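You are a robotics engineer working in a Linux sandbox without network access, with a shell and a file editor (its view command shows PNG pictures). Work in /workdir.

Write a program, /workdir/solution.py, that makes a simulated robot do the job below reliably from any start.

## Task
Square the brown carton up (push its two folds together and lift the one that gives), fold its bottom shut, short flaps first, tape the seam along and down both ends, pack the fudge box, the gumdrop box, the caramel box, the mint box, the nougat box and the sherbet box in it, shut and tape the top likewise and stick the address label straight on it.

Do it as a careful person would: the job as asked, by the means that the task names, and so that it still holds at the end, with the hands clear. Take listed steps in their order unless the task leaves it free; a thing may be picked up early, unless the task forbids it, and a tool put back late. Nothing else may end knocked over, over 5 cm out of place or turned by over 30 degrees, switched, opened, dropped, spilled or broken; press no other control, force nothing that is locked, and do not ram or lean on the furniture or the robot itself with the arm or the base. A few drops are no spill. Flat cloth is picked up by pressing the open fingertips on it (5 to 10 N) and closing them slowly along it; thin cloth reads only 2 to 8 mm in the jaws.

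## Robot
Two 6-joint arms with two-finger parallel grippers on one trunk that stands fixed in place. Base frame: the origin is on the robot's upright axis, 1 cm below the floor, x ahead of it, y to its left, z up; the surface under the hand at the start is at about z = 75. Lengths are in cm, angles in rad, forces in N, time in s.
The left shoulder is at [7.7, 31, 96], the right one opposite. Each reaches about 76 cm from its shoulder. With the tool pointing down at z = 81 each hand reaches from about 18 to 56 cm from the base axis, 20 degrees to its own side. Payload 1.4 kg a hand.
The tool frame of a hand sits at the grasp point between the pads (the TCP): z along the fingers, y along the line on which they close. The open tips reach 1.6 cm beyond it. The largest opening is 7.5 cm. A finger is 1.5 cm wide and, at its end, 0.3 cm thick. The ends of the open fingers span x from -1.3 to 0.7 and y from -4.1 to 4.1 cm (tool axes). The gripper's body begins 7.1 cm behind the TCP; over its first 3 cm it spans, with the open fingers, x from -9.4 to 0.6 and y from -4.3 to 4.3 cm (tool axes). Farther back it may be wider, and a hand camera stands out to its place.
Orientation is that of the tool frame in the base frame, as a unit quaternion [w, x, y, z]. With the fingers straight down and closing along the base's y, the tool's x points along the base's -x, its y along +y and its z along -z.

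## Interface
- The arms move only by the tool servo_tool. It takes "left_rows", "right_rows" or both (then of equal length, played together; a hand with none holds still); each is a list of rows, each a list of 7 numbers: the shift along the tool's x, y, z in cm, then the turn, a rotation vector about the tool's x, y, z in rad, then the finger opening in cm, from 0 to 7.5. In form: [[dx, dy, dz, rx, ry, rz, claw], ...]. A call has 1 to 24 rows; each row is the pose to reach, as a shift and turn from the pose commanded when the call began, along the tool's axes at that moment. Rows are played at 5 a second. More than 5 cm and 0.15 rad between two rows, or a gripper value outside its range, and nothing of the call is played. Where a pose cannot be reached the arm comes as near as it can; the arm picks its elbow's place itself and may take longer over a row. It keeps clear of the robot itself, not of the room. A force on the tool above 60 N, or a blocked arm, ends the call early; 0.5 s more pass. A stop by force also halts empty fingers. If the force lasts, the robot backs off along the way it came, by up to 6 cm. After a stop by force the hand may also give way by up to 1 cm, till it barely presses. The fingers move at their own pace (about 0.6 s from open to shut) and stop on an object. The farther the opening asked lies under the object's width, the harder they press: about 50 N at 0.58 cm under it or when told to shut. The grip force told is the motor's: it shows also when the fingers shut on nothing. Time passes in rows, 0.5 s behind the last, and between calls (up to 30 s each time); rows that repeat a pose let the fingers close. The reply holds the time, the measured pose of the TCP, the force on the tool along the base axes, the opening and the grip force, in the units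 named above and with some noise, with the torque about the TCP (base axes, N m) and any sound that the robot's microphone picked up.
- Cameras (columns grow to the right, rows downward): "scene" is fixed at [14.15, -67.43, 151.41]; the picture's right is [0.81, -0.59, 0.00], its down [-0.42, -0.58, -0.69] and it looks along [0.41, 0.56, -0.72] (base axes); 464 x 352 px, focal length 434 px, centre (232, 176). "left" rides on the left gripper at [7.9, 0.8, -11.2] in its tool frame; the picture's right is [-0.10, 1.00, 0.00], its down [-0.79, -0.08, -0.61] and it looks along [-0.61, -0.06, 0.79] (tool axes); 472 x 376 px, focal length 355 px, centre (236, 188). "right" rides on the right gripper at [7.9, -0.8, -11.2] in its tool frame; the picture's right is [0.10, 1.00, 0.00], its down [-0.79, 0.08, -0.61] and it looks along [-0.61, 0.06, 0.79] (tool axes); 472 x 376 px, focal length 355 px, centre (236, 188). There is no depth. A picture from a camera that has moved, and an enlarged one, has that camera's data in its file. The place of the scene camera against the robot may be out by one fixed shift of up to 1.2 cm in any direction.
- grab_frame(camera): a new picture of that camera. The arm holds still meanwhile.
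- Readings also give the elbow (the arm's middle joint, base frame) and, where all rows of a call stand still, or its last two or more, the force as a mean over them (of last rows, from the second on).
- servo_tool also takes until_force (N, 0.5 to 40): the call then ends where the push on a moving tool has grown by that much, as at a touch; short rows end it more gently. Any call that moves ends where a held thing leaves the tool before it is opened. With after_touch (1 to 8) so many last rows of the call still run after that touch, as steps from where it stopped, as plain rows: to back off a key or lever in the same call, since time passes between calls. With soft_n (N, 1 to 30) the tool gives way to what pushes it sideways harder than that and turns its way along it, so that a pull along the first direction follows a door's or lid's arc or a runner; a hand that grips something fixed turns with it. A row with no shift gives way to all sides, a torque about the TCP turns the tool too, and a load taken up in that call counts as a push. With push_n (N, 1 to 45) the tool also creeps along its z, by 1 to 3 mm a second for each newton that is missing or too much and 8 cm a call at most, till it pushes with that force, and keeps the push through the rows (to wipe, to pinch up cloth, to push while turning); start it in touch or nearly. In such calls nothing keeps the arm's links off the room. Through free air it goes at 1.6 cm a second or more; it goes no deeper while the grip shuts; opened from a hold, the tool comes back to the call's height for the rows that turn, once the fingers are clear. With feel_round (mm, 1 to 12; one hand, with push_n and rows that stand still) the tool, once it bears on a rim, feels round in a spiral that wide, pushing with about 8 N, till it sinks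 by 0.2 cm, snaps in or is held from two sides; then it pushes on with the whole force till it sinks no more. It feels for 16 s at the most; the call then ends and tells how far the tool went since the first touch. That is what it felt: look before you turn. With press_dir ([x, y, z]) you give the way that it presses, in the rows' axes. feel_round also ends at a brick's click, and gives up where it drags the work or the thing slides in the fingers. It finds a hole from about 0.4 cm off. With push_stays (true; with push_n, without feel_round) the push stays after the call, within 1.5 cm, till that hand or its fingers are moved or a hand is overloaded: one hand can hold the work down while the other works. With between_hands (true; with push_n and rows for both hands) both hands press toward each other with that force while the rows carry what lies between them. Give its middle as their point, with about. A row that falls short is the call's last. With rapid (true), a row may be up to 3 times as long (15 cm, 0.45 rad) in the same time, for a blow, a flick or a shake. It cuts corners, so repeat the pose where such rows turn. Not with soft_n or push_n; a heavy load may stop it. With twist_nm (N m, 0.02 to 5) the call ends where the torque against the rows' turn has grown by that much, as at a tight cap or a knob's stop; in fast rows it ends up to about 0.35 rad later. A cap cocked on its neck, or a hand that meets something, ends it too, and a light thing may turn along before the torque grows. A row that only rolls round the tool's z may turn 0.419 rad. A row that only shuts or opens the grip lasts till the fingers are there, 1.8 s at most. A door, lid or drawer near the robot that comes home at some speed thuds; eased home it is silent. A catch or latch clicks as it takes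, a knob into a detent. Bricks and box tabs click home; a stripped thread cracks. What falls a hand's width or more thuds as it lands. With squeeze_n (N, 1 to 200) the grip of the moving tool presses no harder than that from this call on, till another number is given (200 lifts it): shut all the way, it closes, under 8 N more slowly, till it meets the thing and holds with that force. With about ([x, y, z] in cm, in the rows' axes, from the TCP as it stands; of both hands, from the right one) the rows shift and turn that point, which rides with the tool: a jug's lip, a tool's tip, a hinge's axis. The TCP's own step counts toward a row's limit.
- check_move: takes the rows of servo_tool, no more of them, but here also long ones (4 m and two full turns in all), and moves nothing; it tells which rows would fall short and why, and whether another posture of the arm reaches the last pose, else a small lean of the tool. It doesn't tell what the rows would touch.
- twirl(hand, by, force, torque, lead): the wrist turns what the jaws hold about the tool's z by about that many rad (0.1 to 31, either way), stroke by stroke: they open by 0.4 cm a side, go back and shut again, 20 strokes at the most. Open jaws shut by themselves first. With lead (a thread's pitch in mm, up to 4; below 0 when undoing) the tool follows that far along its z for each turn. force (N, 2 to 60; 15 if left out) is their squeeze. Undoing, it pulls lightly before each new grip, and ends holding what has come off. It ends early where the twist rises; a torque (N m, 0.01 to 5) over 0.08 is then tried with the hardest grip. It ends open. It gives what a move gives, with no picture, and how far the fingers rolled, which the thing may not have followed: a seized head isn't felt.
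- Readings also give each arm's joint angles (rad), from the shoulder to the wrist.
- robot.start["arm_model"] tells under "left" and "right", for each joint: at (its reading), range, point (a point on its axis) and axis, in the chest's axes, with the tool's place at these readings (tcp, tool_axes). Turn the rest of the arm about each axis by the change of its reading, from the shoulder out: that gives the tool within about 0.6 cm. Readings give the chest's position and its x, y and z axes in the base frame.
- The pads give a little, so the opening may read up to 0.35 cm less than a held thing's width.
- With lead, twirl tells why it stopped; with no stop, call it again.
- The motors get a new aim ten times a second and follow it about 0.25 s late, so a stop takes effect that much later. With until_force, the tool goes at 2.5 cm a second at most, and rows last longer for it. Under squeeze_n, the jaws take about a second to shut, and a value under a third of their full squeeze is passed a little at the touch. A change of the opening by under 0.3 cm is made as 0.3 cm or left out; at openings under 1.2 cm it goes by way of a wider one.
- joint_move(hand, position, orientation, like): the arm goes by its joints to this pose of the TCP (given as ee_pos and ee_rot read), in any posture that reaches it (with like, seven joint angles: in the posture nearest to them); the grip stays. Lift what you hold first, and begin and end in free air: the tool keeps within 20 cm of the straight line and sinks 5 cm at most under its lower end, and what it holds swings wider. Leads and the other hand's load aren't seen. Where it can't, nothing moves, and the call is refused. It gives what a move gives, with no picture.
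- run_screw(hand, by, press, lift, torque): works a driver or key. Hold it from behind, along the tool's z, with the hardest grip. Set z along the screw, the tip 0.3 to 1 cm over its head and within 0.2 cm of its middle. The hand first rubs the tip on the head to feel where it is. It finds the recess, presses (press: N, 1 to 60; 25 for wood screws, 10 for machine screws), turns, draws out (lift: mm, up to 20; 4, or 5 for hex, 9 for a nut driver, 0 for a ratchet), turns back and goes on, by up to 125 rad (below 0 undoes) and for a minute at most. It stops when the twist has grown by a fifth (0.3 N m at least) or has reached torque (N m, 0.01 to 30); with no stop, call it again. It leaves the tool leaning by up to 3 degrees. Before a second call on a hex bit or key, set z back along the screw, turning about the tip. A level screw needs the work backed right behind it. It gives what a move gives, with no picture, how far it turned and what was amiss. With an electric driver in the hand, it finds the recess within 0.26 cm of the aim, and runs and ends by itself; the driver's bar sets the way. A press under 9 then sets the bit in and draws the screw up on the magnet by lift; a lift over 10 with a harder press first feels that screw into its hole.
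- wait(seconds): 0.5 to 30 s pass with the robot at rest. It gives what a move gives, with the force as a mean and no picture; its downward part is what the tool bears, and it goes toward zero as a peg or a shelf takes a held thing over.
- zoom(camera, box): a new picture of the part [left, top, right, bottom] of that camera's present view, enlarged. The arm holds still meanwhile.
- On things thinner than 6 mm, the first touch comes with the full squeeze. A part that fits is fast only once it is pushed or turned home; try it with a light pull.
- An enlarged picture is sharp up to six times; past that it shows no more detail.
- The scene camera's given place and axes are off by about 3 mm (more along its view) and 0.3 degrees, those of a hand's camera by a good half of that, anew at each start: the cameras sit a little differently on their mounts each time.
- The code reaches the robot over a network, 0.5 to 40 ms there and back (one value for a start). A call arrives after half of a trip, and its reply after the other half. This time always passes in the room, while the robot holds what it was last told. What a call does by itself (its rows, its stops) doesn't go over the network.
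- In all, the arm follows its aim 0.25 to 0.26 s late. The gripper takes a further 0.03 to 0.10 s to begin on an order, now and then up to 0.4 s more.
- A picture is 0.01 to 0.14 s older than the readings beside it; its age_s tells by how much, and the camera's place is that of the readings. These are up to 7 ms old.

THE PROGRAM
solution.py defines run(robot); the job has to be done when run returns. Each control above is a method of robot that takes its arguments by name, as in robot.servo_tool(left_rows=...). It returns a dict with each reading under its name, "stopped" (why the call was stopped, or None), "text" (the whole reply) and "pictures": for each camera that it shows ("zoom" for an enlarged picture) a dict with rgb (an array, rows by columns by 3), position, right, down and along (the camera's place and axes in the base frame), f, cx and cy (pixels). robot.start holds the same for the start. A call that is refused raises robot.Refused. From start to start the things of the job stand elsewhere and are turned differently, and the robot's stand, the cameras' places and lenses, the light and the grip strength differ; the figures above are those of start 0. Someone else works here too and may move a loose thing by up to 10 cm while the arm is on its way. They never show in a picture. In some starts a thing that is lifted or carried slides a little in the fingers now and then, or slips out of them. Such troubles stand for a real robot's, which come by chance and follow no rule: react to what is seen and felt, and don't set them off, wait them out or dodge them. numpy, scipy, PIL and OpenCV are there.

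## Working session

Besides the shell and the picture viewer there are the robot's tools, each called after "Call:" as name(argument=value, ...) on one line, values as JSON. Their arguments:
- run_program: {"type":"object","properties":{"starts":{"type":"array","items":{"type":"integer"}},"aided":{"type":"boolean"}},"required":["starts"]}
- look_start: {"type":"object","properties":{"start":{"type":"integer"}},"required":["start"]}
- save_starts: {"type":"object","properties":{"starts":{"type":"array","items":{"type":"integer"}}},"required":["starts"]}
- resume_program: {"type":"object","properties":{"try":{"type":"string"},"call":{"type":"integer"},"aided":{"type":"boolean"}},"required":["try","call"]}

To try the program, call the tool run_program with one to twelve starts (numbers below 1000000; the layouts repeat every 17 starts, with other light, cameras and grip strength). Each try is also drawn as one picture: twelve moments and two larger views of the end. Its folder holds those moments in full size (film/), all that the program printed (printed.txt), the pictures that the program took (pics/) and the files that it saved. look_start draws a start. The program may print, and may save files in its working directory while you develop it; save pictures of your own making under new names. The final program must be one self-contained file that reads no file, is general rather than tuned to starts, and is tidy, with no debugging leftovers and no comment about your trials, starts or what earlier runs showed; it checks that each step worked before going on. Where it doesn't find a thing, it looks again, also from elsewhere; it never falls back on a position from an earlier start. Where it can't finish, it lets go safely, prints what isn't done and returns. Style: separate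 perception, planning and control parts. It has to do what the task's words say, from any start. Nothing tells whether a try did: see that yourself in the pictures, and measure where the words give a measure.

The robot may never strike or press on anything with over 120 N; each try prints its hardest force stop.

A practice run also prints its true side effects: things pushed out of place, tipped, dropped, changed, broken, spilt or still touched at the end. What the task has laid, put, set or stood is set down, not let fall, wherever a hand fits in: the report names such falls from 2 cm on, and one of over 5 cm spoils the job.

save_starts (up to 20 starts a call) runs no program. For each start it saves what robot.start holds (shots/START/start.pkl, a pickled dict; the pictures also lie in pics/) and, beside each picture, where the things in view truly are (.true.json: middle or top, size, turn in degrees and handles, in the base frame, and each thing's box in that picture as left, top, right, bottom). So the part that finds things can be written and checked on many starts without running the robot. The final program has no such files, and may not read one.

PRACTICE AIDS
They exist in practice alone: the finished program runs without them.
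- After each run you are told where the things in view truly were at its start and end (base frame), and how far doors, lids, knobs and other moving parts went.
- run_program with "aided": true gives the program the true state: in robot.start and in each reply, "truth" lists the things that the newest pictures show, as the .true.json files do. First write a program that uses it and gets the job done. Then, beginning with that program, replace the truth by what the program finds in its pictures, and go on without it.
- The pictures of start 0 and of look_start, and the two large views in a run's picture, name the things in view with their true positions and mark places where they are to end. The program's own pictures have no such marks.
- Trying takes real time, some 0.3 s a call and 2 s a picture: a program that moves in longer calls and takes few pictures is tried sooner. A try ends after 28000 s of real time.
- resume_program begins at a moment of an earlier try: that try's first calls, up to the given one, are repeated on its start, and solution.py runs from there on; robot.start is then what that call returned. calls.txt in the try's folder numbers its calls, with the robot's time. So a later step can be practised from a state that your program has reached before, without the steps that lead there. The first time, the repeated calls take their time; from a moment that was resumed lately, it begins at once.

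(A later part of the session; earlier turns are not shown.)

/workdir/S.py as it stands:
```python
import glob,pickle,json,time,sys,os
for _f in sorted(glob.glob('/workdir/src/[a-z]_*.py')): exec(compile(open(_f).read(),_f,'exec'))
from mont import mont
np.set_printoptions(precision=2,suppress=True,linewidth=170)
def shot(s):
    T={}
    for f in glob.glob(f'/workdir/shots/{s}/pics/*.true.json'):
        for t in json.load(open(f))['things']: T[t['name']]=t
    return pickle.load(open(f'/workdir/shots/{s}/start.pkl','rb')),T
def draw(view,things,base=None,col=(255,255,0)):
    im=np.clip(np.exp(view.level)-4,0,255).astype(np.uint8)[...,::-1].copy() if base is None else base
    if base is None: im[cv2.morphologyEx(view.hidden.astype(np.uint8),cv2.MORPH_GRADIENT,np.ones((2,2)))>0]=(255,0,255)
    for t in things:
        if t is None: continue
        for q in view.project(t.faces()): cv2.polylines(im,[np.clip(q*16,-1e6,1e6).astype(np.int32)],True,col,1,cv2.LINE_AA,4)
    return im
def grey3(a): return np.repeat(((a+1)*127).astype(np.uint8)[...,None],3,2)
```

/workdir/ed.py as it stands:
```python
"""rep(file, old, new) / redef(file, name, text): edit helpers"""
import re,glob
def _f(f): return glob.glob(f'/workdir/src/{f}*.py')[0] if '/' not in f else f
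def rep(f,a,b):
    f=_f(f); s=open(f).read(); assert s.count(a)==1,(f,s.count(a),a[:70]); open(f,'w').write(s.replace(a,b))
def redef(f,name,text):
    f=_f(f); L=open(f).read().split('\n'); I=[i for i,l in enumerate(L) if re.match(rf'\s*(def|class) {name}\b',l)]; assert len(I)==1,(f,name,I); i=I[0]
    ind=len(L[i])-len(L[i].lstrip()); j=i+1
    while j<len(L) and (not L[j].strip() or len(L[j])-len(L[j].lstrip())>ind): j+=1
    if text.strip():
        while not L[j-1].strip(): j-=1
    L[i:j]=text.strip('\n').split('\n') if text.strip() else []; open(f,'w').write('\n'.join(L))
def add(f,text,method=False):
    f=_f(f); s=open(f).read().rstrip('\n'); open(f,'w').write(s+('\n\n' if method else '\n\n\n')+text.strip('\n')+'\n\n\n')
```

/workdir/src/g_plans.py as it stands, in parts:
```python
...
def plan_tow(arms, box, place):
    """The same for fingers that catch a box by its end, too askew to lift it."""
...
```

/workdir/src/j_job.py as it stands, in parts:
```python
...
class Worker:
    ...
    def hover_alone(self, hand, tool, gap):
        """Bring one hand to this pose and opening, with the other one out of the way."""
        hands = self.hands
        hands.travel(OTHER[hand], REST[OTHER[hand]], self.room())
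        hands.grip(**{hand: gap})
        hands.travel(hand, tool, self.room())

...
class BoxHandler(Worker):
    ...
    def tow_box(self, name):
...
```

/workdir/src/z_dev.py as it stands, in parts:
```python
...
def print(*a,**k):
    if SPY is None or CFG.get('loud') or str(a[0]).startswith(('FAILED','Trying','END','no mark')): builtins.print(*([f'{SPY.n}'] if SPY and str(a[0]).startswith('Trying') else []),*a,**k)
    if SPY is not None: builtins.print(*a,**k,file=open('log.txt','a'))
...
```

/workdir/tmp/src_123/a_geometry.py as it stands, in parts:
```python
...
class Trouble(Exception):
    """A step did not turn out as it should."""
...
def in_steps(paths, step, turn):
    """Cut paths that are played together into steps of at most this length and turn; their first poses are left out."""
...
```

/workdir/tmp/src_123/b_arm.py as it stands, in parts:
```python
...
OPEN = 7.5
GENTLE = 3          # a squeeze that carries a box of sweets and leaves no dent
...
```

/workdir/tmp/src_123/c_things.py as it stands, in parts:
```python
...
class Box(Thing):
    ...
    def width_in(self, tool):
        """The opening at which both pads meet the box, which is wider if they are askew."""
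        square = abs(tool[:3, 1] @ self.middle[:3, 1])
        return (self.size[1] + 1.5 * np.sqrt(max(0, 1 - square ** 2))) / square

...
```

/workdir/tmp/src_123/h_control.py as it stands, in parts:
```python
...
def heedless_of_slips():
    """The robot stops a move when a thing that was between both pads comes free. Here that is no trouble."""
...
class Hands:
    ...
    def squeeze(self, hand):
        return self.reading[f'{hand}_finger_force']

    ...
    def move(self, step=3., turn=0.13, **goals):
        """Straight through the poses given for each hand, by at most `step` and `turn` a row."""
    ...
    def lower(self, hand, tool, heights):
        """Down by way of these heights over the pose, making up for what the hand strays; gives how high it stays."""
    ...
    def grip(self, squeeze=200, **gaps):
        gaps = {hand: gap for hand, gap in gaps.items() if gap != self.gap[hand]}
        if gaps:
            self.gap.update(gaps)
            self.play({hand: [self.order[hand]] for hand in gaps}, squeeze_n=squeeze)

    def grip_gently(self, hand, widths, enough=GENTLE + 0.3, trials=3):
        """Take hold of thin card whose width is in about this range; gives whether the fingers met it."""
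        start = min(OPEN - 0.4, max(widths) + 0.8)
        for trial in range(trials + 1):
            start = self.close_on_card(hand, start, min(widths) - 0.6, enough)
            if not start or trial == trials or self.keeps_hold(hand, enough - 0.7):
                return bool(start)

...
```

```bash
cd /workdir && for f in runs/1[0-2][0-9]_start*/log.txt; do grep -B1 -A3 "tow_box:[67] " $f | grep -v "tow_box:\(9\|10\)\|let_go" | sed "s/ lag.* g/ g/; s/ (array.*//; s/ \. tow_box:. |//" | tr -s ' ' | tr '\n' ' ' | sed "s/^ /${f:5:13} /; s/ -- /\n      /g"; grep -q "tow_box:[67] " $f && echo; done | cut -c1-220; echo; grep -c "drag_box:7" runs/12[2-5]_start*/log.txt | grep -v ":0" | tr '\n' ' '; ./show take_box carrying_box; grep -n "BEAR =\|^GENTLE" src/*.py
```

```text
runs/122_start142/log.txt:1 runs/122_start171/log.txt:4 runs/122_start188/log.txt:3 runs/122_start193/log.txt:1 runs/122_start194/log.txt:3 runs/122_start196/log.txt:1 runs/122_start197/log.txt:2 runs/122_start198/log.txt:1 runs/122_start200/log.txt:2 runs/122_start201/log.txt:4 runs/123_start188/log.txt:3 runs/123_start194/log.txt:2 runs/123_start198/log.txt:1 runs/123_start202/log.txt:1 runs/123_start203/log.txt:1 runs/123_start204/log.txt:1 runs/123_start205/log.txt:3 runs/123_start206/log.txt:1 runs/123_start208/log.txt:2 runs/123_start209/log.txt:1 runs/123_start212/log.txt:2 runs/125_start214/log.txt:2 runs/125_start215/log.txt:1 runs/125_start217/log.txt:2 runs/125_start222/log.txt:3 # j_job.py
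    def take_box(self, name, hand, pick):
        """A box that keeps slipping out is gripped harder."""
        hands, box = self.hands, self.place.boxes[name]
        self.hover_alone(hand, shift(z=6) @ pick, OPEN)
        if not self.eyes.still_there(self.eyes.view(hand), box, lambda view: like_box(view, name, box.place)):
            raise Trouble(f'the {name} box has been moved')
        if hands.lower(hand, pick, [4.8, 4.1, 3.6, 0]) > 1.3:
            raise Trouble(f'a finger has come down on the {name} box')
        if not hands.grip_gently(hand, (box.width_in(pick), np.median(box.size)), GENTLE + np.clip(self.slips[name] - 1, 0.3, 2)):
            raise Trouble(f'the fingers do not meet the {name} box')
        self.slips[name] += 1
        hands.move(**{hand: shift(z=6) @ pick}, step=1.2)
        if hands.squeeze(hand) < GENTLE / 2:
            raise Trouble(f'the {name} box has slipped out')
        hands.limit_squeeze(hand)
        if not -1 < hands.opening(hand) - box.size[1] < 1.4:
            hands.move(**{hand: pick}, step=1.2)
            raise Trouble(f'the {name} box is not well in the hand')
# j_job.py
    def carrying_box(self, name, hand, pick, load):
        """After trouble on the way the box is put back or, if it has slipped out, expected under the hand."""
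        hands, box = self.hands, self.place.boxes[name]
        self.take_box(name, hand, pick)
        hands.load[hand] = load
        try:
            yield
            self.slips[name] -= 1
        except Trouble:
            with contextlib.suppress(Trouble):
                if hands.holds(hand):
                    hands.travel(hand, shift(z=5) @ pick, self.room(box), step=3)
                    hands.lower(hand, pick, [3.5, 0])
            x, y, _ = place_of(hands.tool(hand))
            self.place.boxes[name] = self.eyes.lose(replace(box, x=x, y=y, table=self.place.table))
            raise
        finally:
            hands.load[hand] = None
src/b_arm.py:18:GENTLE = 3          # a squeeze that carries a box of sweets and leaves no dent
src/j_job.py:108:    BEAR = 3.5      # how hard a fingertip presses on a box: it is of thin cardsed: -e expression #1, char 20: unknown option to 's'
sed: -e expression #1, char 20: unknown option to 's'
sed: -e expression #1, char 20: unknown option to 's'
sed: -e expression #1, char 20: unknown option to 's'
sed: -e expression #1, char 20: unknown option to 's'
sed: -e expression #1, char 20: unknown option to 's'
sed: -e expression #1, char 20: unknown option to 's'
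sed: -e expression #1, char 20: unknown option to 's'
sed: -e expression #1, char 20: unknown option to 's'
sed: -e expression #1, char 20: unknown option to 's'
sed: -e expression #1, char 17: unknown option to 's'
sed: -e expression #1, char 17: unknown option to 's'
sed: -e expression #1, char 17: unknown option to 's'
sed: -e expression #1, char 17: unknown option to 's'
sed: -e expression #1, char 17: unknown option to 's'
sed: -e expression #1, char 20: unknown option to 's'
sed: -e expression #1, char 18: unknown option to 's'
sed: -e expression #1, char 17: unknown option to 's'
sed: -e expression #1, char 17: unknown option to 's'
sed: -e expression #1, char 17: unknown option to 's'
sed: -e expression #1, char 20: unknown option to 's'
sed: -e expression #1, char 18: unknown option to 's'
sed: -e expression #1, char 17: unknown option to 's'
sed: -e expression #1, char 20: unknown option to 's'
sed: -e expression #1, char 20: unknown option to 's'
sed: -e expression #1, char 20: unknown option to 's'
sed: -e expression #1, char 20: unknown option to 's'
sed: -e expression #1, char 20: unknown option to 's'
sed: -e expression #1, char 20: unknown option to 's'
sed: -e expression #1, char 20: unknown option to 's'
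sed: -e expression #1, char 20: unknown option to 's'
sed: -e expression #1, char 20: unknown option to 's'
sed: -e expression #1, char 20: unknown option to 's'
sed: -e expression #1, char 20: unknown option to 's'
sed: -e expression #1, char 20: unknown option to 's'
sed: -e expression #1, char 20: unknown option to 's'
sed: -e expression #1, char 20: unknown option to 's'
sed: -e expression #1, char 20: unknown option to 's'
sed: -e expression #1, char 20: unknown option to 's'
sed: -e expression #1, char 20: unknown option to 's'
sed: -e expression #1, char 20: unknown option to 's'
sed: -e expression #1, char 20: unknown option to 's'
sed: -e expression #1, char 20: unknown option to 's'
sed: -e expression #1, char 20: unknown option to 's'
sed: -e expression #1, char 20: unknown option to 's'
sed: -e expression #1, char 20: unknown option to 's'
sed: -e expression #1, char 20: unknown option to 's'
sed: -e expression #1, char 20: unknown option to 's'
sed: -e expression #1, char 20: unknown option to 's'
sed: -e expression #1, char 20: unknown option to 's'
sed: -e expression #1, char 20: unknown option to 's'
sed: -e expression #1, char 20: unknown option to 's'
sed: -e expression #1, char 20: unknown option to 's'
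sed: -e expression #1, char 20: unknown option to 's'
sed: -e expression #1, char 20: unknown option to 's'
sed: -e expression #1, char 20: unknown option to 's'
sed: -e expression #1, char 20: unknown option to 's'
sed: -e expression #1, char 20: unknown option to 's'
sed: -e expression #1, char 20: unknown option to 's'
sed: -e expression #1, char 20: unknown option to 's'
sed: -e expression #1, char 20: unknown option to 's'
sed: -e expression #1, char 20: unknown option to 's'
sed: -e expression #1, char 20: unknown option to 's'
sed: -e expression #1, char 20: unknown option to 's'
sed: -e expression #1, char 20: unknown option to 's'
sed: -e expression #1, char 20: unknown option to 's'
sed: -e expression #1, char 20: unknown option to 's'
sed: -e expression #1, char 20: unknown option to 's'
sed: -e expression #1, char 20: unknown option to 's'
sed: -e expression #1, char 20: unknown option to 's'
sed: -e expression #1, char 20: unknown option to 's'
sed: -e expression #1, char 20: unknown option to 's'
sed: -e expression #1, char 20: unknown option to 's'
sed: -e expression #1, char 20: unknown option to 's'
sed: -e expression #1, char 20: unknown option to 's'
sed: -e expression #1, char 20: unknown option to 's'
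sed: -e expression #1, char 20: unknown option to 's'
sed: -e expression #1, char 20: unknown option to 's'
sed: -e expression #1, char 20: unknown option to 's'
sed: -e expression #1, char 20: unknown option to 's'
sed: -e expression #1, char 20: unknown option to 's'
sed: -e expression #1, char 20: unknown option to 's'
sed: -e expression #1, char 20: unknown option to 's'
sed: -e expression #1, char 20: unknown option to 's'
sed: -e expression #1, char 20: unknown option to 's'
sed: -e expression #1, char 20: unknown option to 's'
sed: -e expression #1, char 20: unknown option to 's'
sed: -e expression #1, char 20: unknown option to 's'
sed: -e expression #1, char 20: unknown option to 's'
sed: -e expression #1, char 20: unknown option to 's'
sed: -e expression #1, char 20: unknown option to 's'
sed: -e expression #1, char 20: unknown option to 's'
sed: -e expression #1, char 20: unknown option to 's'
sed: -e expression #1, char 20: unknown option to 's'
sed: -e expression #1, char 20: unknown option to 's'
sed: -e expression #1, char 20: unknown option to 's'
sed: -e expression #1, char 20: unknown option to 's'
sed: -e expression #1, char 20: unknown option to 's'
sed: -e expression #1, char 20: unknown option to 's'
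sed: -e expression #1, char 20: unknown option to 's'
sed: -e expression #1, char 20: unknown option to 's'
sed: -e expression #1, char 20: unknown option to 's'
sed: -e expression #1, char 20: unknown option to 's'
sed: -e expression #1, char 20: unknown option to 's'
sed: -e expression #1, char 20: unknown option to 's'
sed: -e expression #1, char 20: unknown option to 's'
sed: -e expression #1, char 20: unknown option to 's'
sed: -e expression #1, char 20: unknown option to 's'
sed: -e expression #1, char 20: unknown option to 's'
sed: -e expression #1, char 20: unknown option to 's'
sed: -e expression #1, char 20: unknown option to 's'
sed: -e expression #1, char 20: unknown option to 's'
sed: -e expression #1, char 20: unknown option to 's'
sed: -e expression #1, char 20: unknown option to 's'
sed: -e expression #1, char 20: unknown option to 's'
sed: -e expression #1, char 20: unknown option to 's'
sed: -e expression #1, char 20: unknown option to 's'
sed: -e expression #1, char 20: unknown option to 's'
sed: -e expression #1, char 20: unknown option to 's'
sed: -e expression #1, char 20: unknown option to 's'
sed: -e expression #1, char 20: unknown option to 's'
sed: -e expression #1, char 20: unknown option to 's'
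sed: -e expression #1, char 20: unknown option to 's'
sed: -e expression #1, char 20: unknown option to 's'
sed: -e expression #1, char 17: unknown option to 's'
sed: -e expression #1, char 20: unknown option to 's'
sed: -e expression #1, char 18: unknown option to 's'
sed: -e expression #1, char 20: unknown option to 's'
sed: -e expression #1, char 20: unknown option to 's'
sed: -e expression #1, char 20: unknown option to 's'
sed: -e expression #1, char 20: unknown option to 's'
sed: -e expression #1, char 20: unknown option to 's'
sed: -e expression #1, char 17: unknown option to 's'
sed: -e expression #1, char 17: unknown option to 's'
sed: -e expression #1, char 20: unknown option to 's'
sed: -e expression #1, char 18: unknown option to 's'
sed: -e expression #1, char 20: unknown option to 's'
sed: -e expression #1, char 20: unknown option to 's'
sed: -e expression #1, char 17: unknown option to 's'
sed: -e expression #1, char 20: unknown option to 's'
sed: -e expression #1, char 20: unknown option to 's'
sed: -e expression #1, char 20: unknown option to 's'
sed: -e expression #1, char 20: unknown option to 's'
sed: -e expression #1, char 20: unknown option to 's'
sed: -e expression #1, char 20: unknown option to 's'
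sed: -e expression #1, char 20: unknown option to 's'
sed: -e expression #1, char 20: unknown option to 's'
sed: -e expression #1, char 20: unknown option to 's'
sed: -e expression #1, char 20: unknown option to 's'
sed: -e expression #1, char 20: unknown option to 's'
sed: -e expression #1, char 20: unknown option to 's'
sed: -e expression #1, char 20: unknown option to 's'
sed: -e expression #1, char 20: unknown option to 's'
sed: -e expression #1, char 20: unknown option to 's'
sed: -e expression #1, char 20: unknown option to 's'
sed: -e expression #1, char 20: unknown option to 's'
sed: -e expression #1, char 20: unknown option to 's'
sed: -e expression #1, char 20: unknown option to 's'
sed: -e expression #1, char 20: unknown option to 's'
sed: -e expression #1, char 20: unknown option to 's'
sed: -e expression #1, char 20: unknown option to 's'
sed: -e expression #1, char 20: unknown option to 's'
sed: -e expression #1, char 20: unknown option to 's'
sed: -e expression #1, char 20: unknown option to 's'
sed: -e expression #1, char 20: unknown option to 's'
sed: -e expression #1, char 20: unknown option to 's'
sed: -e expression #1, char 20: unknown option to 's'
```

```bash
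cd /workdir && cat > tmp/u6.py <<'E'
import glob,re,math
pat=re.compile(r'^ +\d+ (\w+) \(([-\d.]+),([-\d.]+),([-\d]+)\) \[')
for kind in ('tow_box','drag_box'):
  print(kind)
  for f in sorted(glob.glob('runs/1[12][0-9]_start*/log.txt'))[(0 if kind=='tow_box' else -52):]:
    last=None; pend=None; o=[]
    for l in open(f):
        m=pat.match(l)
        if m:
            p=(m[1],float(m[2]),float(m[3]))
            if pend and last and last[0]==p[0]: o.append('%s%.0f%s'%(p[0][0],math.dist(p[1:],last[1:]),pend.strip()))
            last=p; pend=None
        elif kind in l and not pend: pend=' '+(l.split()[-1] if kind=='tow_box' else '')
        elif 'crack' in l and pend: pend+='CRACK'
    if o: print(f[5:8]+':'+f[14:-8],*o,end=' | ')
  print()
E
python tmp/u6.py 2>&1 | cut -c1-2500; sed -n 62,80p runs/125_start222/log.txt | grep -v "lower\|let_go\|draw_b" | cut -c1-130
```

```text
tow_box
115:133 s28g7.2/5 | 117:170 n8g3.4/0 | 117:171 s12g4.9/6 | 117:174 n15g4.5/4 n15g4.7/3 | 118:171 s1g3.7/0 s2g4.9/7 | 119:171 n4g4.5/7 s1g4.9/7 | 122:171 s10g2.6/0 | 122:194 f9g5.6/5 m2g4.7/2 | 125:222 n4g4.1/14CRACK | 
drag_box
119:188 n15 n6 s17 | 119:189 f18 | 119:191 c0 | 119:192 s21 | 119:193 m21 | 119:194 f7 g26 | 119:195 m24 n14 | 119:196 m27 | 122:142 m4 | 122:171 n3 n0 s1 s1 | 122:188 n15 n6 s21 | 122:193 m21 | 122:194 f6 g8 m12 | 122:196 m27 | 122:197 c12 n21 | 122:198 c26 | 122:200 n23 s21 | 122:201 n4 s21 | 123:188 n0 n6 s28 | 123:194 f10 g13 | 123:198 c25 | 123:202 s27 | 123:203 s3 | 123:204 n26 | 123:205 n5 n14 s26 | 123:206 f17 | 123:208 n27 c2 | 123:209 s21 | 123:212 m24 n0 | 125:214 c14 n0 | 125:215 c23 | 125:217 n24 s21 | 125:222 n1 s1 s1 | 
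Trying again: the fingers do not catch the sherbet box
   352 sherbet (74.7,10.1,21) [7.3 4.9 3. ] (array([ 0.4,  0.2, -0.1]), 2, [5.0, 7.5, 3.1])
   356 . drag_box:5 | l tip -25.0 26.6 3.8 lag -0.8 -2.9 -5.3 F 0 1 5 g0.0/45
   358 . drag_box:7 | l tip -27.4 6.6 0.3 lag -0.2 -1.3 -1.4 F 1 4 0 g0.0/45
   359 . drag_box:8 | l tip -26.8 8.3 7.1 lag 0.0 0.0 -0.0 F -0 0 -0 g0.0/46
   373 sherbet (73.6,10.5,21) [7.5 5.  3.1] (array([ 0.2,  0.3, -0. ]), 2, [5.0, 7.5, 3.1])
   378 sherbet (74.2,10.2,19) [7.7 5.1 3.2] (array([ 0.7, -0. , -0. ]), 0, [5.0, 7.5, 3.1])
   383 . nudge:4 | l tip -24.6 21.8 5.6 lag 0.1 0.0 0.1 F 1 3 -1 g0.0/44
   392 sherbet (74.4,12.8,-1) [7.6 5.  3.1] (array([ 0.6,  0.2, -0. ]), 1, [5.0, 7.5, 3.1])
```

```bash
cd /workdir && export PYTHONPATH=$PYTHONPATH:.:tmp OMP_NUM_THREADS=1 OPENBLAS_NUM_THREADS=1 && ./show in_steps && python - <<'E'
from ed import *
redef('j_','tow_box','''    def tow_box(self, name):
        """The box turns between the pads and so comes loose; it is then taken anew."""
        hands, box = self.hands, self.place.boxes[name]
        hand, goal, (hover, pick, *tools, clear) = plan_tow(hands.arm, box, self.place)
        self.hover_alone(hand, hover, OPEN)
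        if hands.lower(hand, pick, [3.6, 0]) > 1.3:
            raise Trouble(f'a finger has come down on the {name} box')
        for tool in in_steps({hand: [pick, *tools]}, 1.2, 0.1)[hand]:
            if hands.squeeze(hand) < GENTLE - 0.5 and not hands.grip_gently(hand, (box.width_in(pick), box.size[1]), trials=0):
                raise Trouble(f'the fingers do not catch the {name} box')
            with heedless_of_slips():
                hands.move(**{hand: tool}, step=0.6)
        self.place.boxes[name] = goal
        hands.grip(**{hand: OPEN})
        hands.move(**{hand: clear})
''')
E
./build; grep -n "force on the tool\|Trying" -B3 runs/124_start214/printed.txt | head; grep -n "60 N\|stopped" runs/124_start214/calls.txt | head; sed -n '/^#16 /,$p' runs/125_start214/log.txt | grep "see(\|^#" | cut -c1-120
```

```text
# a_geometry.py
def in_steps(paths, step, turn):
    """Cut paths that are played together into steps of at most this length and turn; their first poses are left out."""
    steps = {name: [] for name in paths}
    for legs in zip(*(zip(poses, poses[1:]) for poses in paths.values())):
        count = 1 + int(max(max(norm(place_of(second - first)) / step, norm(turn_between(first, second)) / turn)
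                            for first, second in legs))
        for name, leg in zip(paths, legs):
            steps[name] += [blend(*leg, (index + 1) / count) for index in range(count)]
    return steps
1:Trying again: a move was cut short (stopped in row 1 (right hand): the force on the tool passed its limit at 60 N (the readings are from after the stop); the commanded pose is now the measured one)
#16 pack the sherb @919 2s
  933 see(42.8,-3.6,-34) c89 N2 F-2 L-17 | T(42.7,-3.3,-35) t0 c88 lt-16
  947 see(42.8,-3.7,-34) c89 N2 F-3 L-17 | T(42.7,-3.3,-35) t0 c88 lt-16
  961 see(42.8,-3.5,-34) c89 N2 F-3 L-17 | T(42.7,-3.3,-35) t0 c88 lt-16
  975 see(42.8,-3.7,-34) c89 N2 F-3 L-17 | T(42.7,-3.3,-35) t0 c88 lt-16
  989 see(42.7,-3.5,-34) c90 N2 F-2 L-17 | T(42.7,-3.3,-35) t0 c88 lt-16
  1013 see(42.9,-3.3,-35) c90 N-7 F-2 L-17 | T(42.7,-3.3,-35) t0 c88 bt-8 ft-2 lt-16
  1028 see(42.9,-3.5,-35) c90 N-7 R28 F-2 L-17 | T(42.7,-3.3,-35) t0 c88 bt-8 ft-2 lt-16 rt25
  1044 see(42.8,-3.4,-35) c90 N-8 R28 L26 | T(42.7,-3.3,-35) t0 c88 bt-8 ft-2 lt25 rt25
  1054 see(42.7,-3.2,-35) c90 N-8 R97 L82 | T(42.6,-3.3,-35) t0 c88 bt-8 lt81 rt94
#17 fold the short @1054 11s
  1067 see(42.6,-3.3,-34) c90 N-9 R97 F32 L82 | T(42.6,-3.3,-34) t0 c92 bt-8 ft32 rt92
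  1076 see(42.7,-3.5,-33) c90 N-7 R97 F54 L82 | T(42.6,-3.3,-33) t0 c92 bt-8 ft53 rt92
  1095 see(44.0,-3.7,-36) c90 N26 R97 F54 L82 | T(44.1,-3.9,-36) t0 c91 bt26 ft51 lt87 rt88
  1113 see(44.1,-3.9,-36) c90 N55 R97 F55 L82 | T(44.1,-3.9,-36) t0 c91 bt52 ft52 lt88 rt88
#18 fold the long  @1113 5s
  1127 see(44.1,-4.0,-36) c90 N55 R97 F55 L82 | T(44.1,-3.9,-36) t0 c91 bt52 ft52 lt88 rt88
  1141 see(44.0,-4.0,-36) c90 N55 R97 F55 L82 | T(44.1,-3.9,-36) t0 c91 bt52 ft52 lt88 rt88
  1155 see(44.1,-4.0,-36) c90 N55 R97 F55 L82 | T(44.1,-3.9,-36) t0 c91 bt52 ft52 lt88 rt88
  1169 see(44.1,-4.0,-36) c90 N55 R97 F55 L82 | T(44.1,-3.9,-36) t0 c91 bt52 ft52 lt88 rt88
  1183 see(44.1,-4.0,-36) c89 N55 R97 F55 L82 | T(44.1,-3.9,-36) t0 c91 bt52 ft52 lt88 rt88
  1250 see(44.1,-3.9,-36) c89 N90 R97 F90 L82 | T(44.1,-3.9,-36) t0 c91 bt90 ft90 lt90 rt90
#19 tape the top @1255 8s
  1260 see(44.1,-3.8,-36) c89 N90 R97 F90 L82 | T(44.1,-3.9,-36) t0 c91 bt90 ft90 lt90 rt90
  1274 see(44.1,-3.8,-36) c89 N90 R97 F90 L82 | T(44.1,-3.9,-36) t0 c91 bt90 ft90 lt90
  1361 see(44.2,-3.9,-36) c89 N90 R97 F90 L82 | T(44.1,-3.9,-36) t0 c91 bt90 ft90 lt90 rt90
#20 stick the labe @1364 5s
#21 put the tape g @1379 1s
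#22 take the hands @1382 0s
```

```bash
cd /workdir && for r in 124 125; do ls runs/${r}_start214/pics/*.png | xargs -n1 basename | sort -n | awk -F'[_.]' '{printf "%s%s ",$1,substr($2,1,1)}' | cut -c150-2500; echo; [ $r = 124 ] && break; done; grep "^#" runs/125_start214/log.txt | awk '{printf "%s%s ",$1,$(NF-1)}'; head -3 runs/124_start214/calls.txt; grep -v "servo_tool$\|grab_frame$\|zoom$" runs/124_start214/calls.txt | tr '\n' ';'
```

```text
 072r 076r 078r 082r 085r 087r 092r 094r 095z 097r 099r 100z 104r 114l 116l 117z 121l 150l 151z 153l 155l 156z 158l 187l 188z 190l 192l 193z 196l 226l 227z 229l 231l 232z 241l 242z 244l 246l 247z 250l 279l 280z 283l 287r 288z 299l 300z 303r 304z 307l 309r 310z 312l 314r 315z 317l 319r 320z 325r 356l 357z 360r 361z 364l 395l 396z 398l 401r 402z 410l 412r 413z 431l 434r 435z 455l 457r 458z 474l 476r 477z 490l 493r 494z 506l 509r 510z 529l 532r 533z 543l 546r 547z 560l 563r 564z 573l 575r 576z 589l 591r 592z 606l 609r 610z 614r 616r 617z 620r 627l 628l 670l 673r 674z 675z 677l 679r 693l 696r 697z 699l 701r 702z 716l 718r 719z 740l 743r 744z 746l 748l 749z 752l 782l 783z 785l 787l 788z 790l 824l 825z 827l 829l 830z 832l 867l 868z 870l 872l 873z 877l 908l 909z 911l 913l 914z 916l 946l 947z 949l 951l 952z 954l 986l 987z 998l 1001r 1002z 1012l 1015r 1016z 1027l 1030r 1031z 1041l 1044r 1045z 1055l 1058r 1059z 1080l 1083r 1084z 1096l 1099r 1100z 1112l 1115r 1116z 1126l 1127z 1139l 1140z 1148l 1149z 1164l 1167r 1168z 1183l 1186r 1187z 1197l 1200r 1201z 1208l 1210r 1211z 1214r 1216r 1217z 1220r 1228l 1229l 1269l 1272r 1273z 1274z 1276l 1278r 1281l 1283r 1284z 1286r 1288r 1289z 1292z 1302l 1306r 1307z 1309r 1311r 1312z 1315z 1321l 1322z 1327l 1328z 1331l 1332z 1347l 1348z 1421l 1424r 1425z 1427l 1428z 1430r 1432r 1433z 1436r 

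#0@72 #1@92 #2@356 #3@414 #4@432 #5@498 #6@559 #7@629 #8@651 #9@668 #10@692 #11@728 #12@767 #13@804 #14@843 #15@880 #16@919 #17@1054 #18@1113 #19@1255 #20@1364 #21@1379 #22@1382 1 4.2 s servo_tool
2 8.2 s servo_tool
3 9.3 s servo_tool
383 573.3 s wait;407 619.5 s wait;439 688.5 s wait;455 717.6 s wait;474 745.8 s wait;491 777.1 s wait;506 803.3 s wait;520 828.8 s wait;533 851.4 s wait;550 885.0 s wait;676 1125.3 s wait;801 1292.0 s joint_move;816 1316.6 s joint_move;1009 1609.1 s wait;1029 1638.9 s wait;1045 1664.5 s wait;1059 1692.1 s wait;1070 1712.4 s wait;1081 1737.7 s wait;1095 1765.1 s wait;1113 1800.0 s wait;1234 1997.9 s joint_move;1237 1999.6 s joint_move;1252 2023.2 s wait;
```

```bash
cd /workdir && sed -n 1218,1256p runs/124_start214/calls.txt | awk '{printf "%s:%s:%s ",$1,$2,substr($4,1,4)}'; cd runs/124_start214/pics; python3 /workdir/mont.py /workdir/tmp/m.png 3 0.9 1289_zoom.png 1292_zoom.png 1311_right.png 1312_zoom.png 1315_zoom.png 1322_zoom.png; cd /workdir; sed -n '/^class Labeller/,/^class Job/p' src/j_job.py | head -82; ./show label_pinch peeling plan_labelling; sed -n '/^#19 /,$p' runs/125_start214/log.txt | head -14 | cut -c1-140
```

```text
1218:1981.3:zoom 1219:1984.4:serv 1220:1984.4:grab 1221:1986.0:serv 1222:1986.0:grab 1223:1986.0:zoom 1224:1987.6:serv 1225:1989.8:serv 1226:1989.8:zoom 1227:1991.4:serv 1228:1992.3:serv 1229:1993.1:serv 1230:1994.2:serv 1231:1994.9:serv 1232:1995.8:serv 1233:1997.2:serv 1234:1997.9:join 1235:1998.8:serv 1236:1998.8:grab 1237:1999.6:join 1238:2003.3:serv 1239:2004.5:serv 1240:2004.5:grab 1241:2004.5:zoom 1242:2007.6:serv 1243:2007.6:grab 1244:2012.7:serv 1245:2012.7:grab 1246:2012.7:zoom 1247:2014.5:serv 1248:2019.1:serv 1249:2019.2:zoom 1250:2020.7:serv 1251:2022.2:serv 1252:2023.2:wait 1253:2027.4:serv 1254:2028.1:serv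 1255:2028.1:grab 1256:2028.2:zoom class Labeller(Erector):
    """Sticks the label on the carton's top. Its glue takes only where it is pressed."""
    DAB = 8

    def take_label(self, pick):
        hands, label = self.hands, self.place.label
        hands.grip(right=4)
        hands.travel('right', pose(label.way(-4.5, 0, 0)) @ pick, self.room())
        if not self.eyes.still_there(self.eyes.close_up(place_of(label.face), 30), label, lambda view: like_paper(view, label)):
            raise Trouble('the label has been moved')
        for pinch in pose(label.way([0, -0.4, -0.8], 0, 0)) @ pick:
            hands.move(right=pinch, step=1)
            hands.pinch('right')
            hands.wait(0.5)
            if hands.opening('right') < 0.2:
                return hands.move(right=peeling(label, pinch, [2, 4, 6, 9.5]), step=0.6)
            hands.grip(right=4)
        raise Trouble('the fingers catch on the label feeder')

    def bring_label(self, tools):
        """To the first of these poses. It would cling to an opened finger, so it stays pinched even after trouble."""
        room = self.room().plus(self.place.carton.blocks(), spare=5)
        try:
            self.give_way('left', tools)
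            self.hands.travel('right', tools[0], room, step=3)
        except Trouble:
            self.hands.travel('left', ASIDE['left'], self.room())
            self.hands.travel('right', tools[0], room, step=3)

    def lay_label(self, goal, put):
        """Unroll it from its far end; gives it as it lies, and the pinch.

        It is looked at just before its middle touches and sticks, and laid anew if it is askew.
        """
        hands, tilt = self.hands, np.degrees(np.arccos(abs(put[2, 1])))
        touching = (LABEL_FREE - Label.LENGTH / 2) * sin(tilt)
        heights = [8.5, *np.linspace(6.2, touching + 0.8, 5)]
        self.bring_label(peeling(goal, put, [heights[0] + 2, *heights, 0]))
        for tries_left in (3, 2, 1, 0):
            hands.move(right=peeling(goal, put, heights), step=0.6)
            label = goal
            with contextlib.suppress(Trouble):
                label = self.eyes.look_at_laid_label(replace(goal, height=goal.height + 0.5, bent=tilt))
            if label.is_near(goal, 1, 2.5) or not tries_left:
                break
            hands.move(right=peeling(goal, put, heights[::-1]), step=0.6)
            put = righted(hands.arm['right'], put, label, goal)
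        hands.move(right=peeling(goal, put, 1), step=0.6)
        return goal.moved_to(label.frame), put

    def moved_with_carton(self, goal):
        """The label's goal, followed up if the arm has brushed the carton on its way to the feeder."""
        before = self.place.carton
        with contextlib.suppress(Trouble):
            if not self.eyes.look_at_carton(['left']).is_near(before, 0.8, 2.5):
                return goal.moved_to(self.place.carton.frame @ inverse(before.frame) @ goal.frame)
        self.place.carton = before
        return goal

    def stick_label(self):
        hands = self.hands
        self.eyes.look_at_carton()
        self.eyes.look_at_label()
        try:
            planned, pick, put, pin = plan_labelling(hands.arm, self.place)
        except NoWay:
            self.set_on_spot(self.top_spot.moved_to(self.top_spot.frame @ shift(-4)))
            raise
        self.take_label(pick)
        goal = self.moved_with_carton(planned)
        label, pinch = self.lay_label(goal, righted(hands.arm['right'], put, planned, goal))
        self.hold_down('left', fingertip_at(label.point(LABEL_PIN, 0, label.height), pin), 8, 0, 4)
        hands.gap['right'], hands.pinching['right'] = 1.4, False
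        tools = [blend(pinch, pose(place_of(pinch), put[:3, :3]), part) for part in (0, 0, 0, 0.6, 1, 1)]
        hands.move(right=pose(label.way([0, 0, 0, -2, -4, -4], 0, [1.3, 1.5, 1.5, 1.8, 2.5, 5])) @ tools, step=0.5)
        self.lift_off('left', 4)
        self.clear_hands()
        return self.eyes.look_at_laid_label(label)

    def steady_carton(self, hand, others):
        """Hold it by a corner, out of the way of the other hand's poses: on a slippery table, dabs would make it creep."""
        arms, carton = self.hands.arm, self.place.carton
# g_plans.py
def label_pinch(face, tilt, slant, flip):
    """The tool with a label's end between its pads, bent up by the tilt."""
    tip = fingertip_at(vec(0, -1.6 * sin(slant), 0), rot_z(slant) @ rot_y(90) @ rot_z(90 + flip))
    return face @ shift(Label.LENGTH / 2 - LABEL_FREE) @ rot_y(tilt) @ tip
# g_plans.py
def peeling(label, pinch, heights):
    """The pinch at these heights over a label, whose far end stays in place until it hangs free."""
    ahead = LABEL_FREE - np.sqrt(LABEL_FREE ** 2 - np.minimum(heights, 0.65 * LABEL_FREE) ** 2)
    return pose(label.way(ahead, 0, heights)) @ pinch
# g_plans.py
def plan_labelling(arms, place):
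    """The label as it is to lie beside the seam, the right hand's pinch at the feeder and there, and the left one's pin."""
    label, carton = place.label, place.carton
    tilt, slant, flip, turn, half = grid([20, 25, 30, 35], np.arange(-60, 61, 7.5), [0, 180], [0, 180], [-1, 1])
    x, y, _ = carton.point(0, half * 0.23 * carton.width, 0).T
    goals = Label(x, y, place.table, carton.yaw + turn, height=carton.top)
    picks, puts = label_pinch(label.face, tilt, slant, flip), label_pinch(goals.face, tilt, slant, flip)
    paths = [np.stack([pose(lying.way(along, 0, up)) @ pinch for along, up in ((-4.5, 0), (0, 0), (2, 8), (-4, 5))], 1)
             for lying, pinch in ((label, picks), (goals, shift(z=0.8) @ puts))]
    rooms = room_of(place, label).plus(label.blocks()[:1]), room_of(place)
    comfort = np.minimum(*(rate_paths(arms['right'], path, room, 0) for path, room in zip(paths, rooms)))
    merit = np.minimum(comfort, 0.15) - 0.006 * tilt - 0.002 * np.abs(slant)
    for spare, best in itertools.product((4, 2, 0), np.argsort(-merit)[:np.isfinite(merit).sum()]):
        middles, radii = arms['right'].swept(paths[1][best, [0, 1, 3]], 2)
        room = replace(room_of(place), balls=(middles, radii + spare * np.minimum(radii / 2, 1)))
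        with contextlib.suppress(NoWay):
            pin = plan_hold(arms['left'], apply(goals.face[best], LABEL_PIN * X), room, 8, 4)
            return goals.moved_to(goals.frame[best]), picks[best], puts[best], pin
    raise NoWay('there is no way to bring the label onto the carton')
#19 tape the top @1255 8s
  1260 see(44.1,-3.8,-36) c89 N90 R97 F90 L82 | T(44.1,-3.9,-36) t0 c91 bt90 ft90 lt90 rt90
   1265 label (70.7,-50.7,20.7) b0 (array([ 70.1, -50.3,  83.2]), 21.0, [82.4, 82.5])
   1269 . take_label:7 | r tip 46.1 -24.8 7.1 lag -0.0 0.1 0.2 F -2 -1 2 g4.0/0
   1272 . take_label:11 | r tip 47.5 -22.9 16.7 lag -0.1 0.2 0.1 F -1 -1 -3 g0.0/52
  1274 see(44.1,-3.8,-36) c89 N90 R97 F90 L82 | T(44.1,-3.9,-36) t0 c91 bt90 ft90 lt90
   1277 . lay_label:10 | r tip 3.7 -5.1 13.1 lag -0.0 0.0 -0.1 F -2 0 -0 g0.0/52
   1280 label (41.2,-7.1,145.6) b31 (array([41.2, -7.2, 87.9]), 146.0, [85.4, 88.9])
   1281 . lay_label:18 | r tip 4.1 -5.0 11.4 lag -0.2 -0.1 0.1 F -4 -2 0 g0.0/52
   1284 . hold_down:5 | l tip -4.9 -4.5 13.7 lag 0.1 -0.0 0.2 F 2 -0 1 g0.0/40 | r tip 4.1 -5.0 11.4 lag -0.2 -0.1 0.1 F -2 -1 0 g0.0/52
   1285 . hold_down:8 | l tip -5.5 -4.6 10.1 lag -1.6 0.1 -2.7 F -3 0 10 g0.0/40 | r tip 4.2 -5.0 11.4 lag -0.2 -0.1 0.1 F -4 -1 0 g0.0/52
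   1286 . stick_label:15 | l tip -5.4 -4.6 10.2 lag -1.6 0.1 -2.7 F -1 -0 10 g0.0/40 | r tip 8.0 -4.9 15.3 lag -0.0 0.0 0.2 F -0 -0 -0 g1.4/
   1287 . lift_off:4 | l tip -5.2 -4.4 10.5 lag -0.2 -0.1 -0.3 F 2 0 1 g0.0/40
   1288 . draw_back:4 | l tip -5.4 -4.3 14.4 lag 0.1 -0.1 0.1 F 0 -0 -2 g0.0/40
```

View /workdir/tmp/m.png

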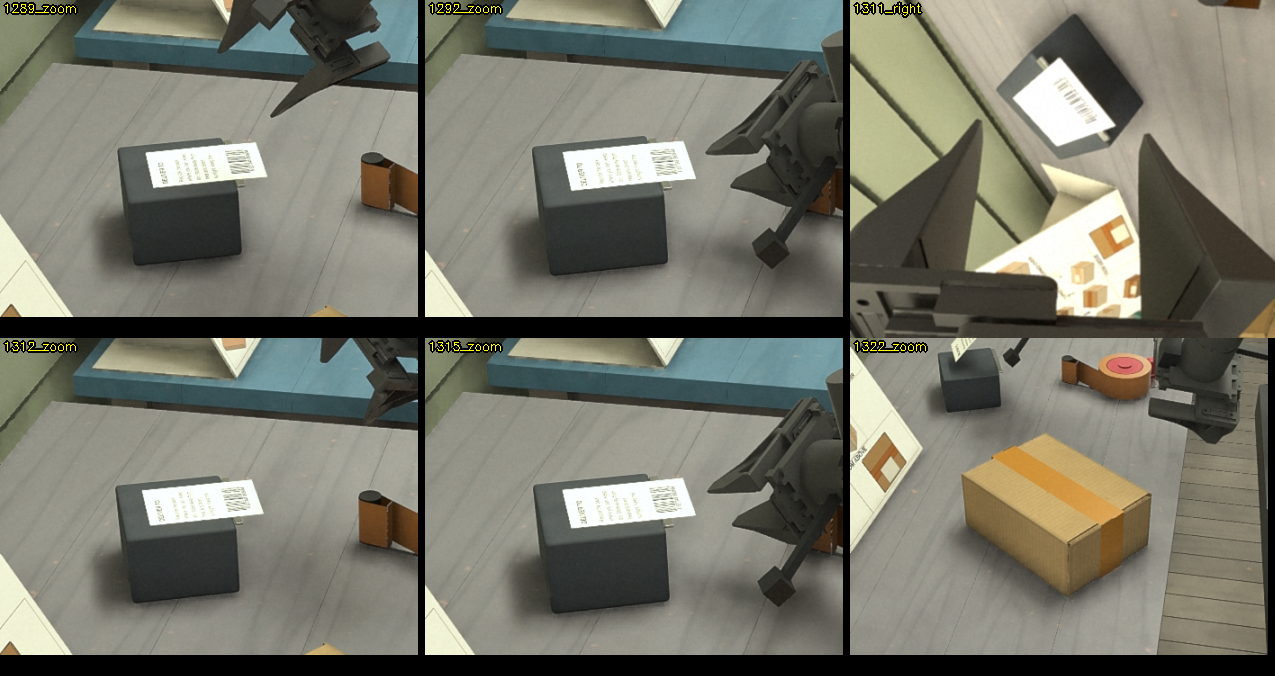

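```bash
cd /workdir && export PYTHONPATH=$PYTHONPATH:.:tmp OMP_NUM_THREADS=1 OPENBLAS_NUM_THREADS=1 && ./build && (timeout 250 python dry.py 1 2 10 > tmp/d1.txt 2>&1 & timeout 250 python dry.py 11 7 0 > tmp/d2.txt 2>&1; wait; cut -c1-500 tmp/d1.txt tmp/d2.txt)
```

```text
1 (45,-14,-45) 37s real
2 (40,-5,-41) 40s real
10 (45,-14,-48) 20s real
11 (40,-6,-43) 39s real
7 (42,-6,-40) 38s real
0 (45,-14,-47) 19s real
```

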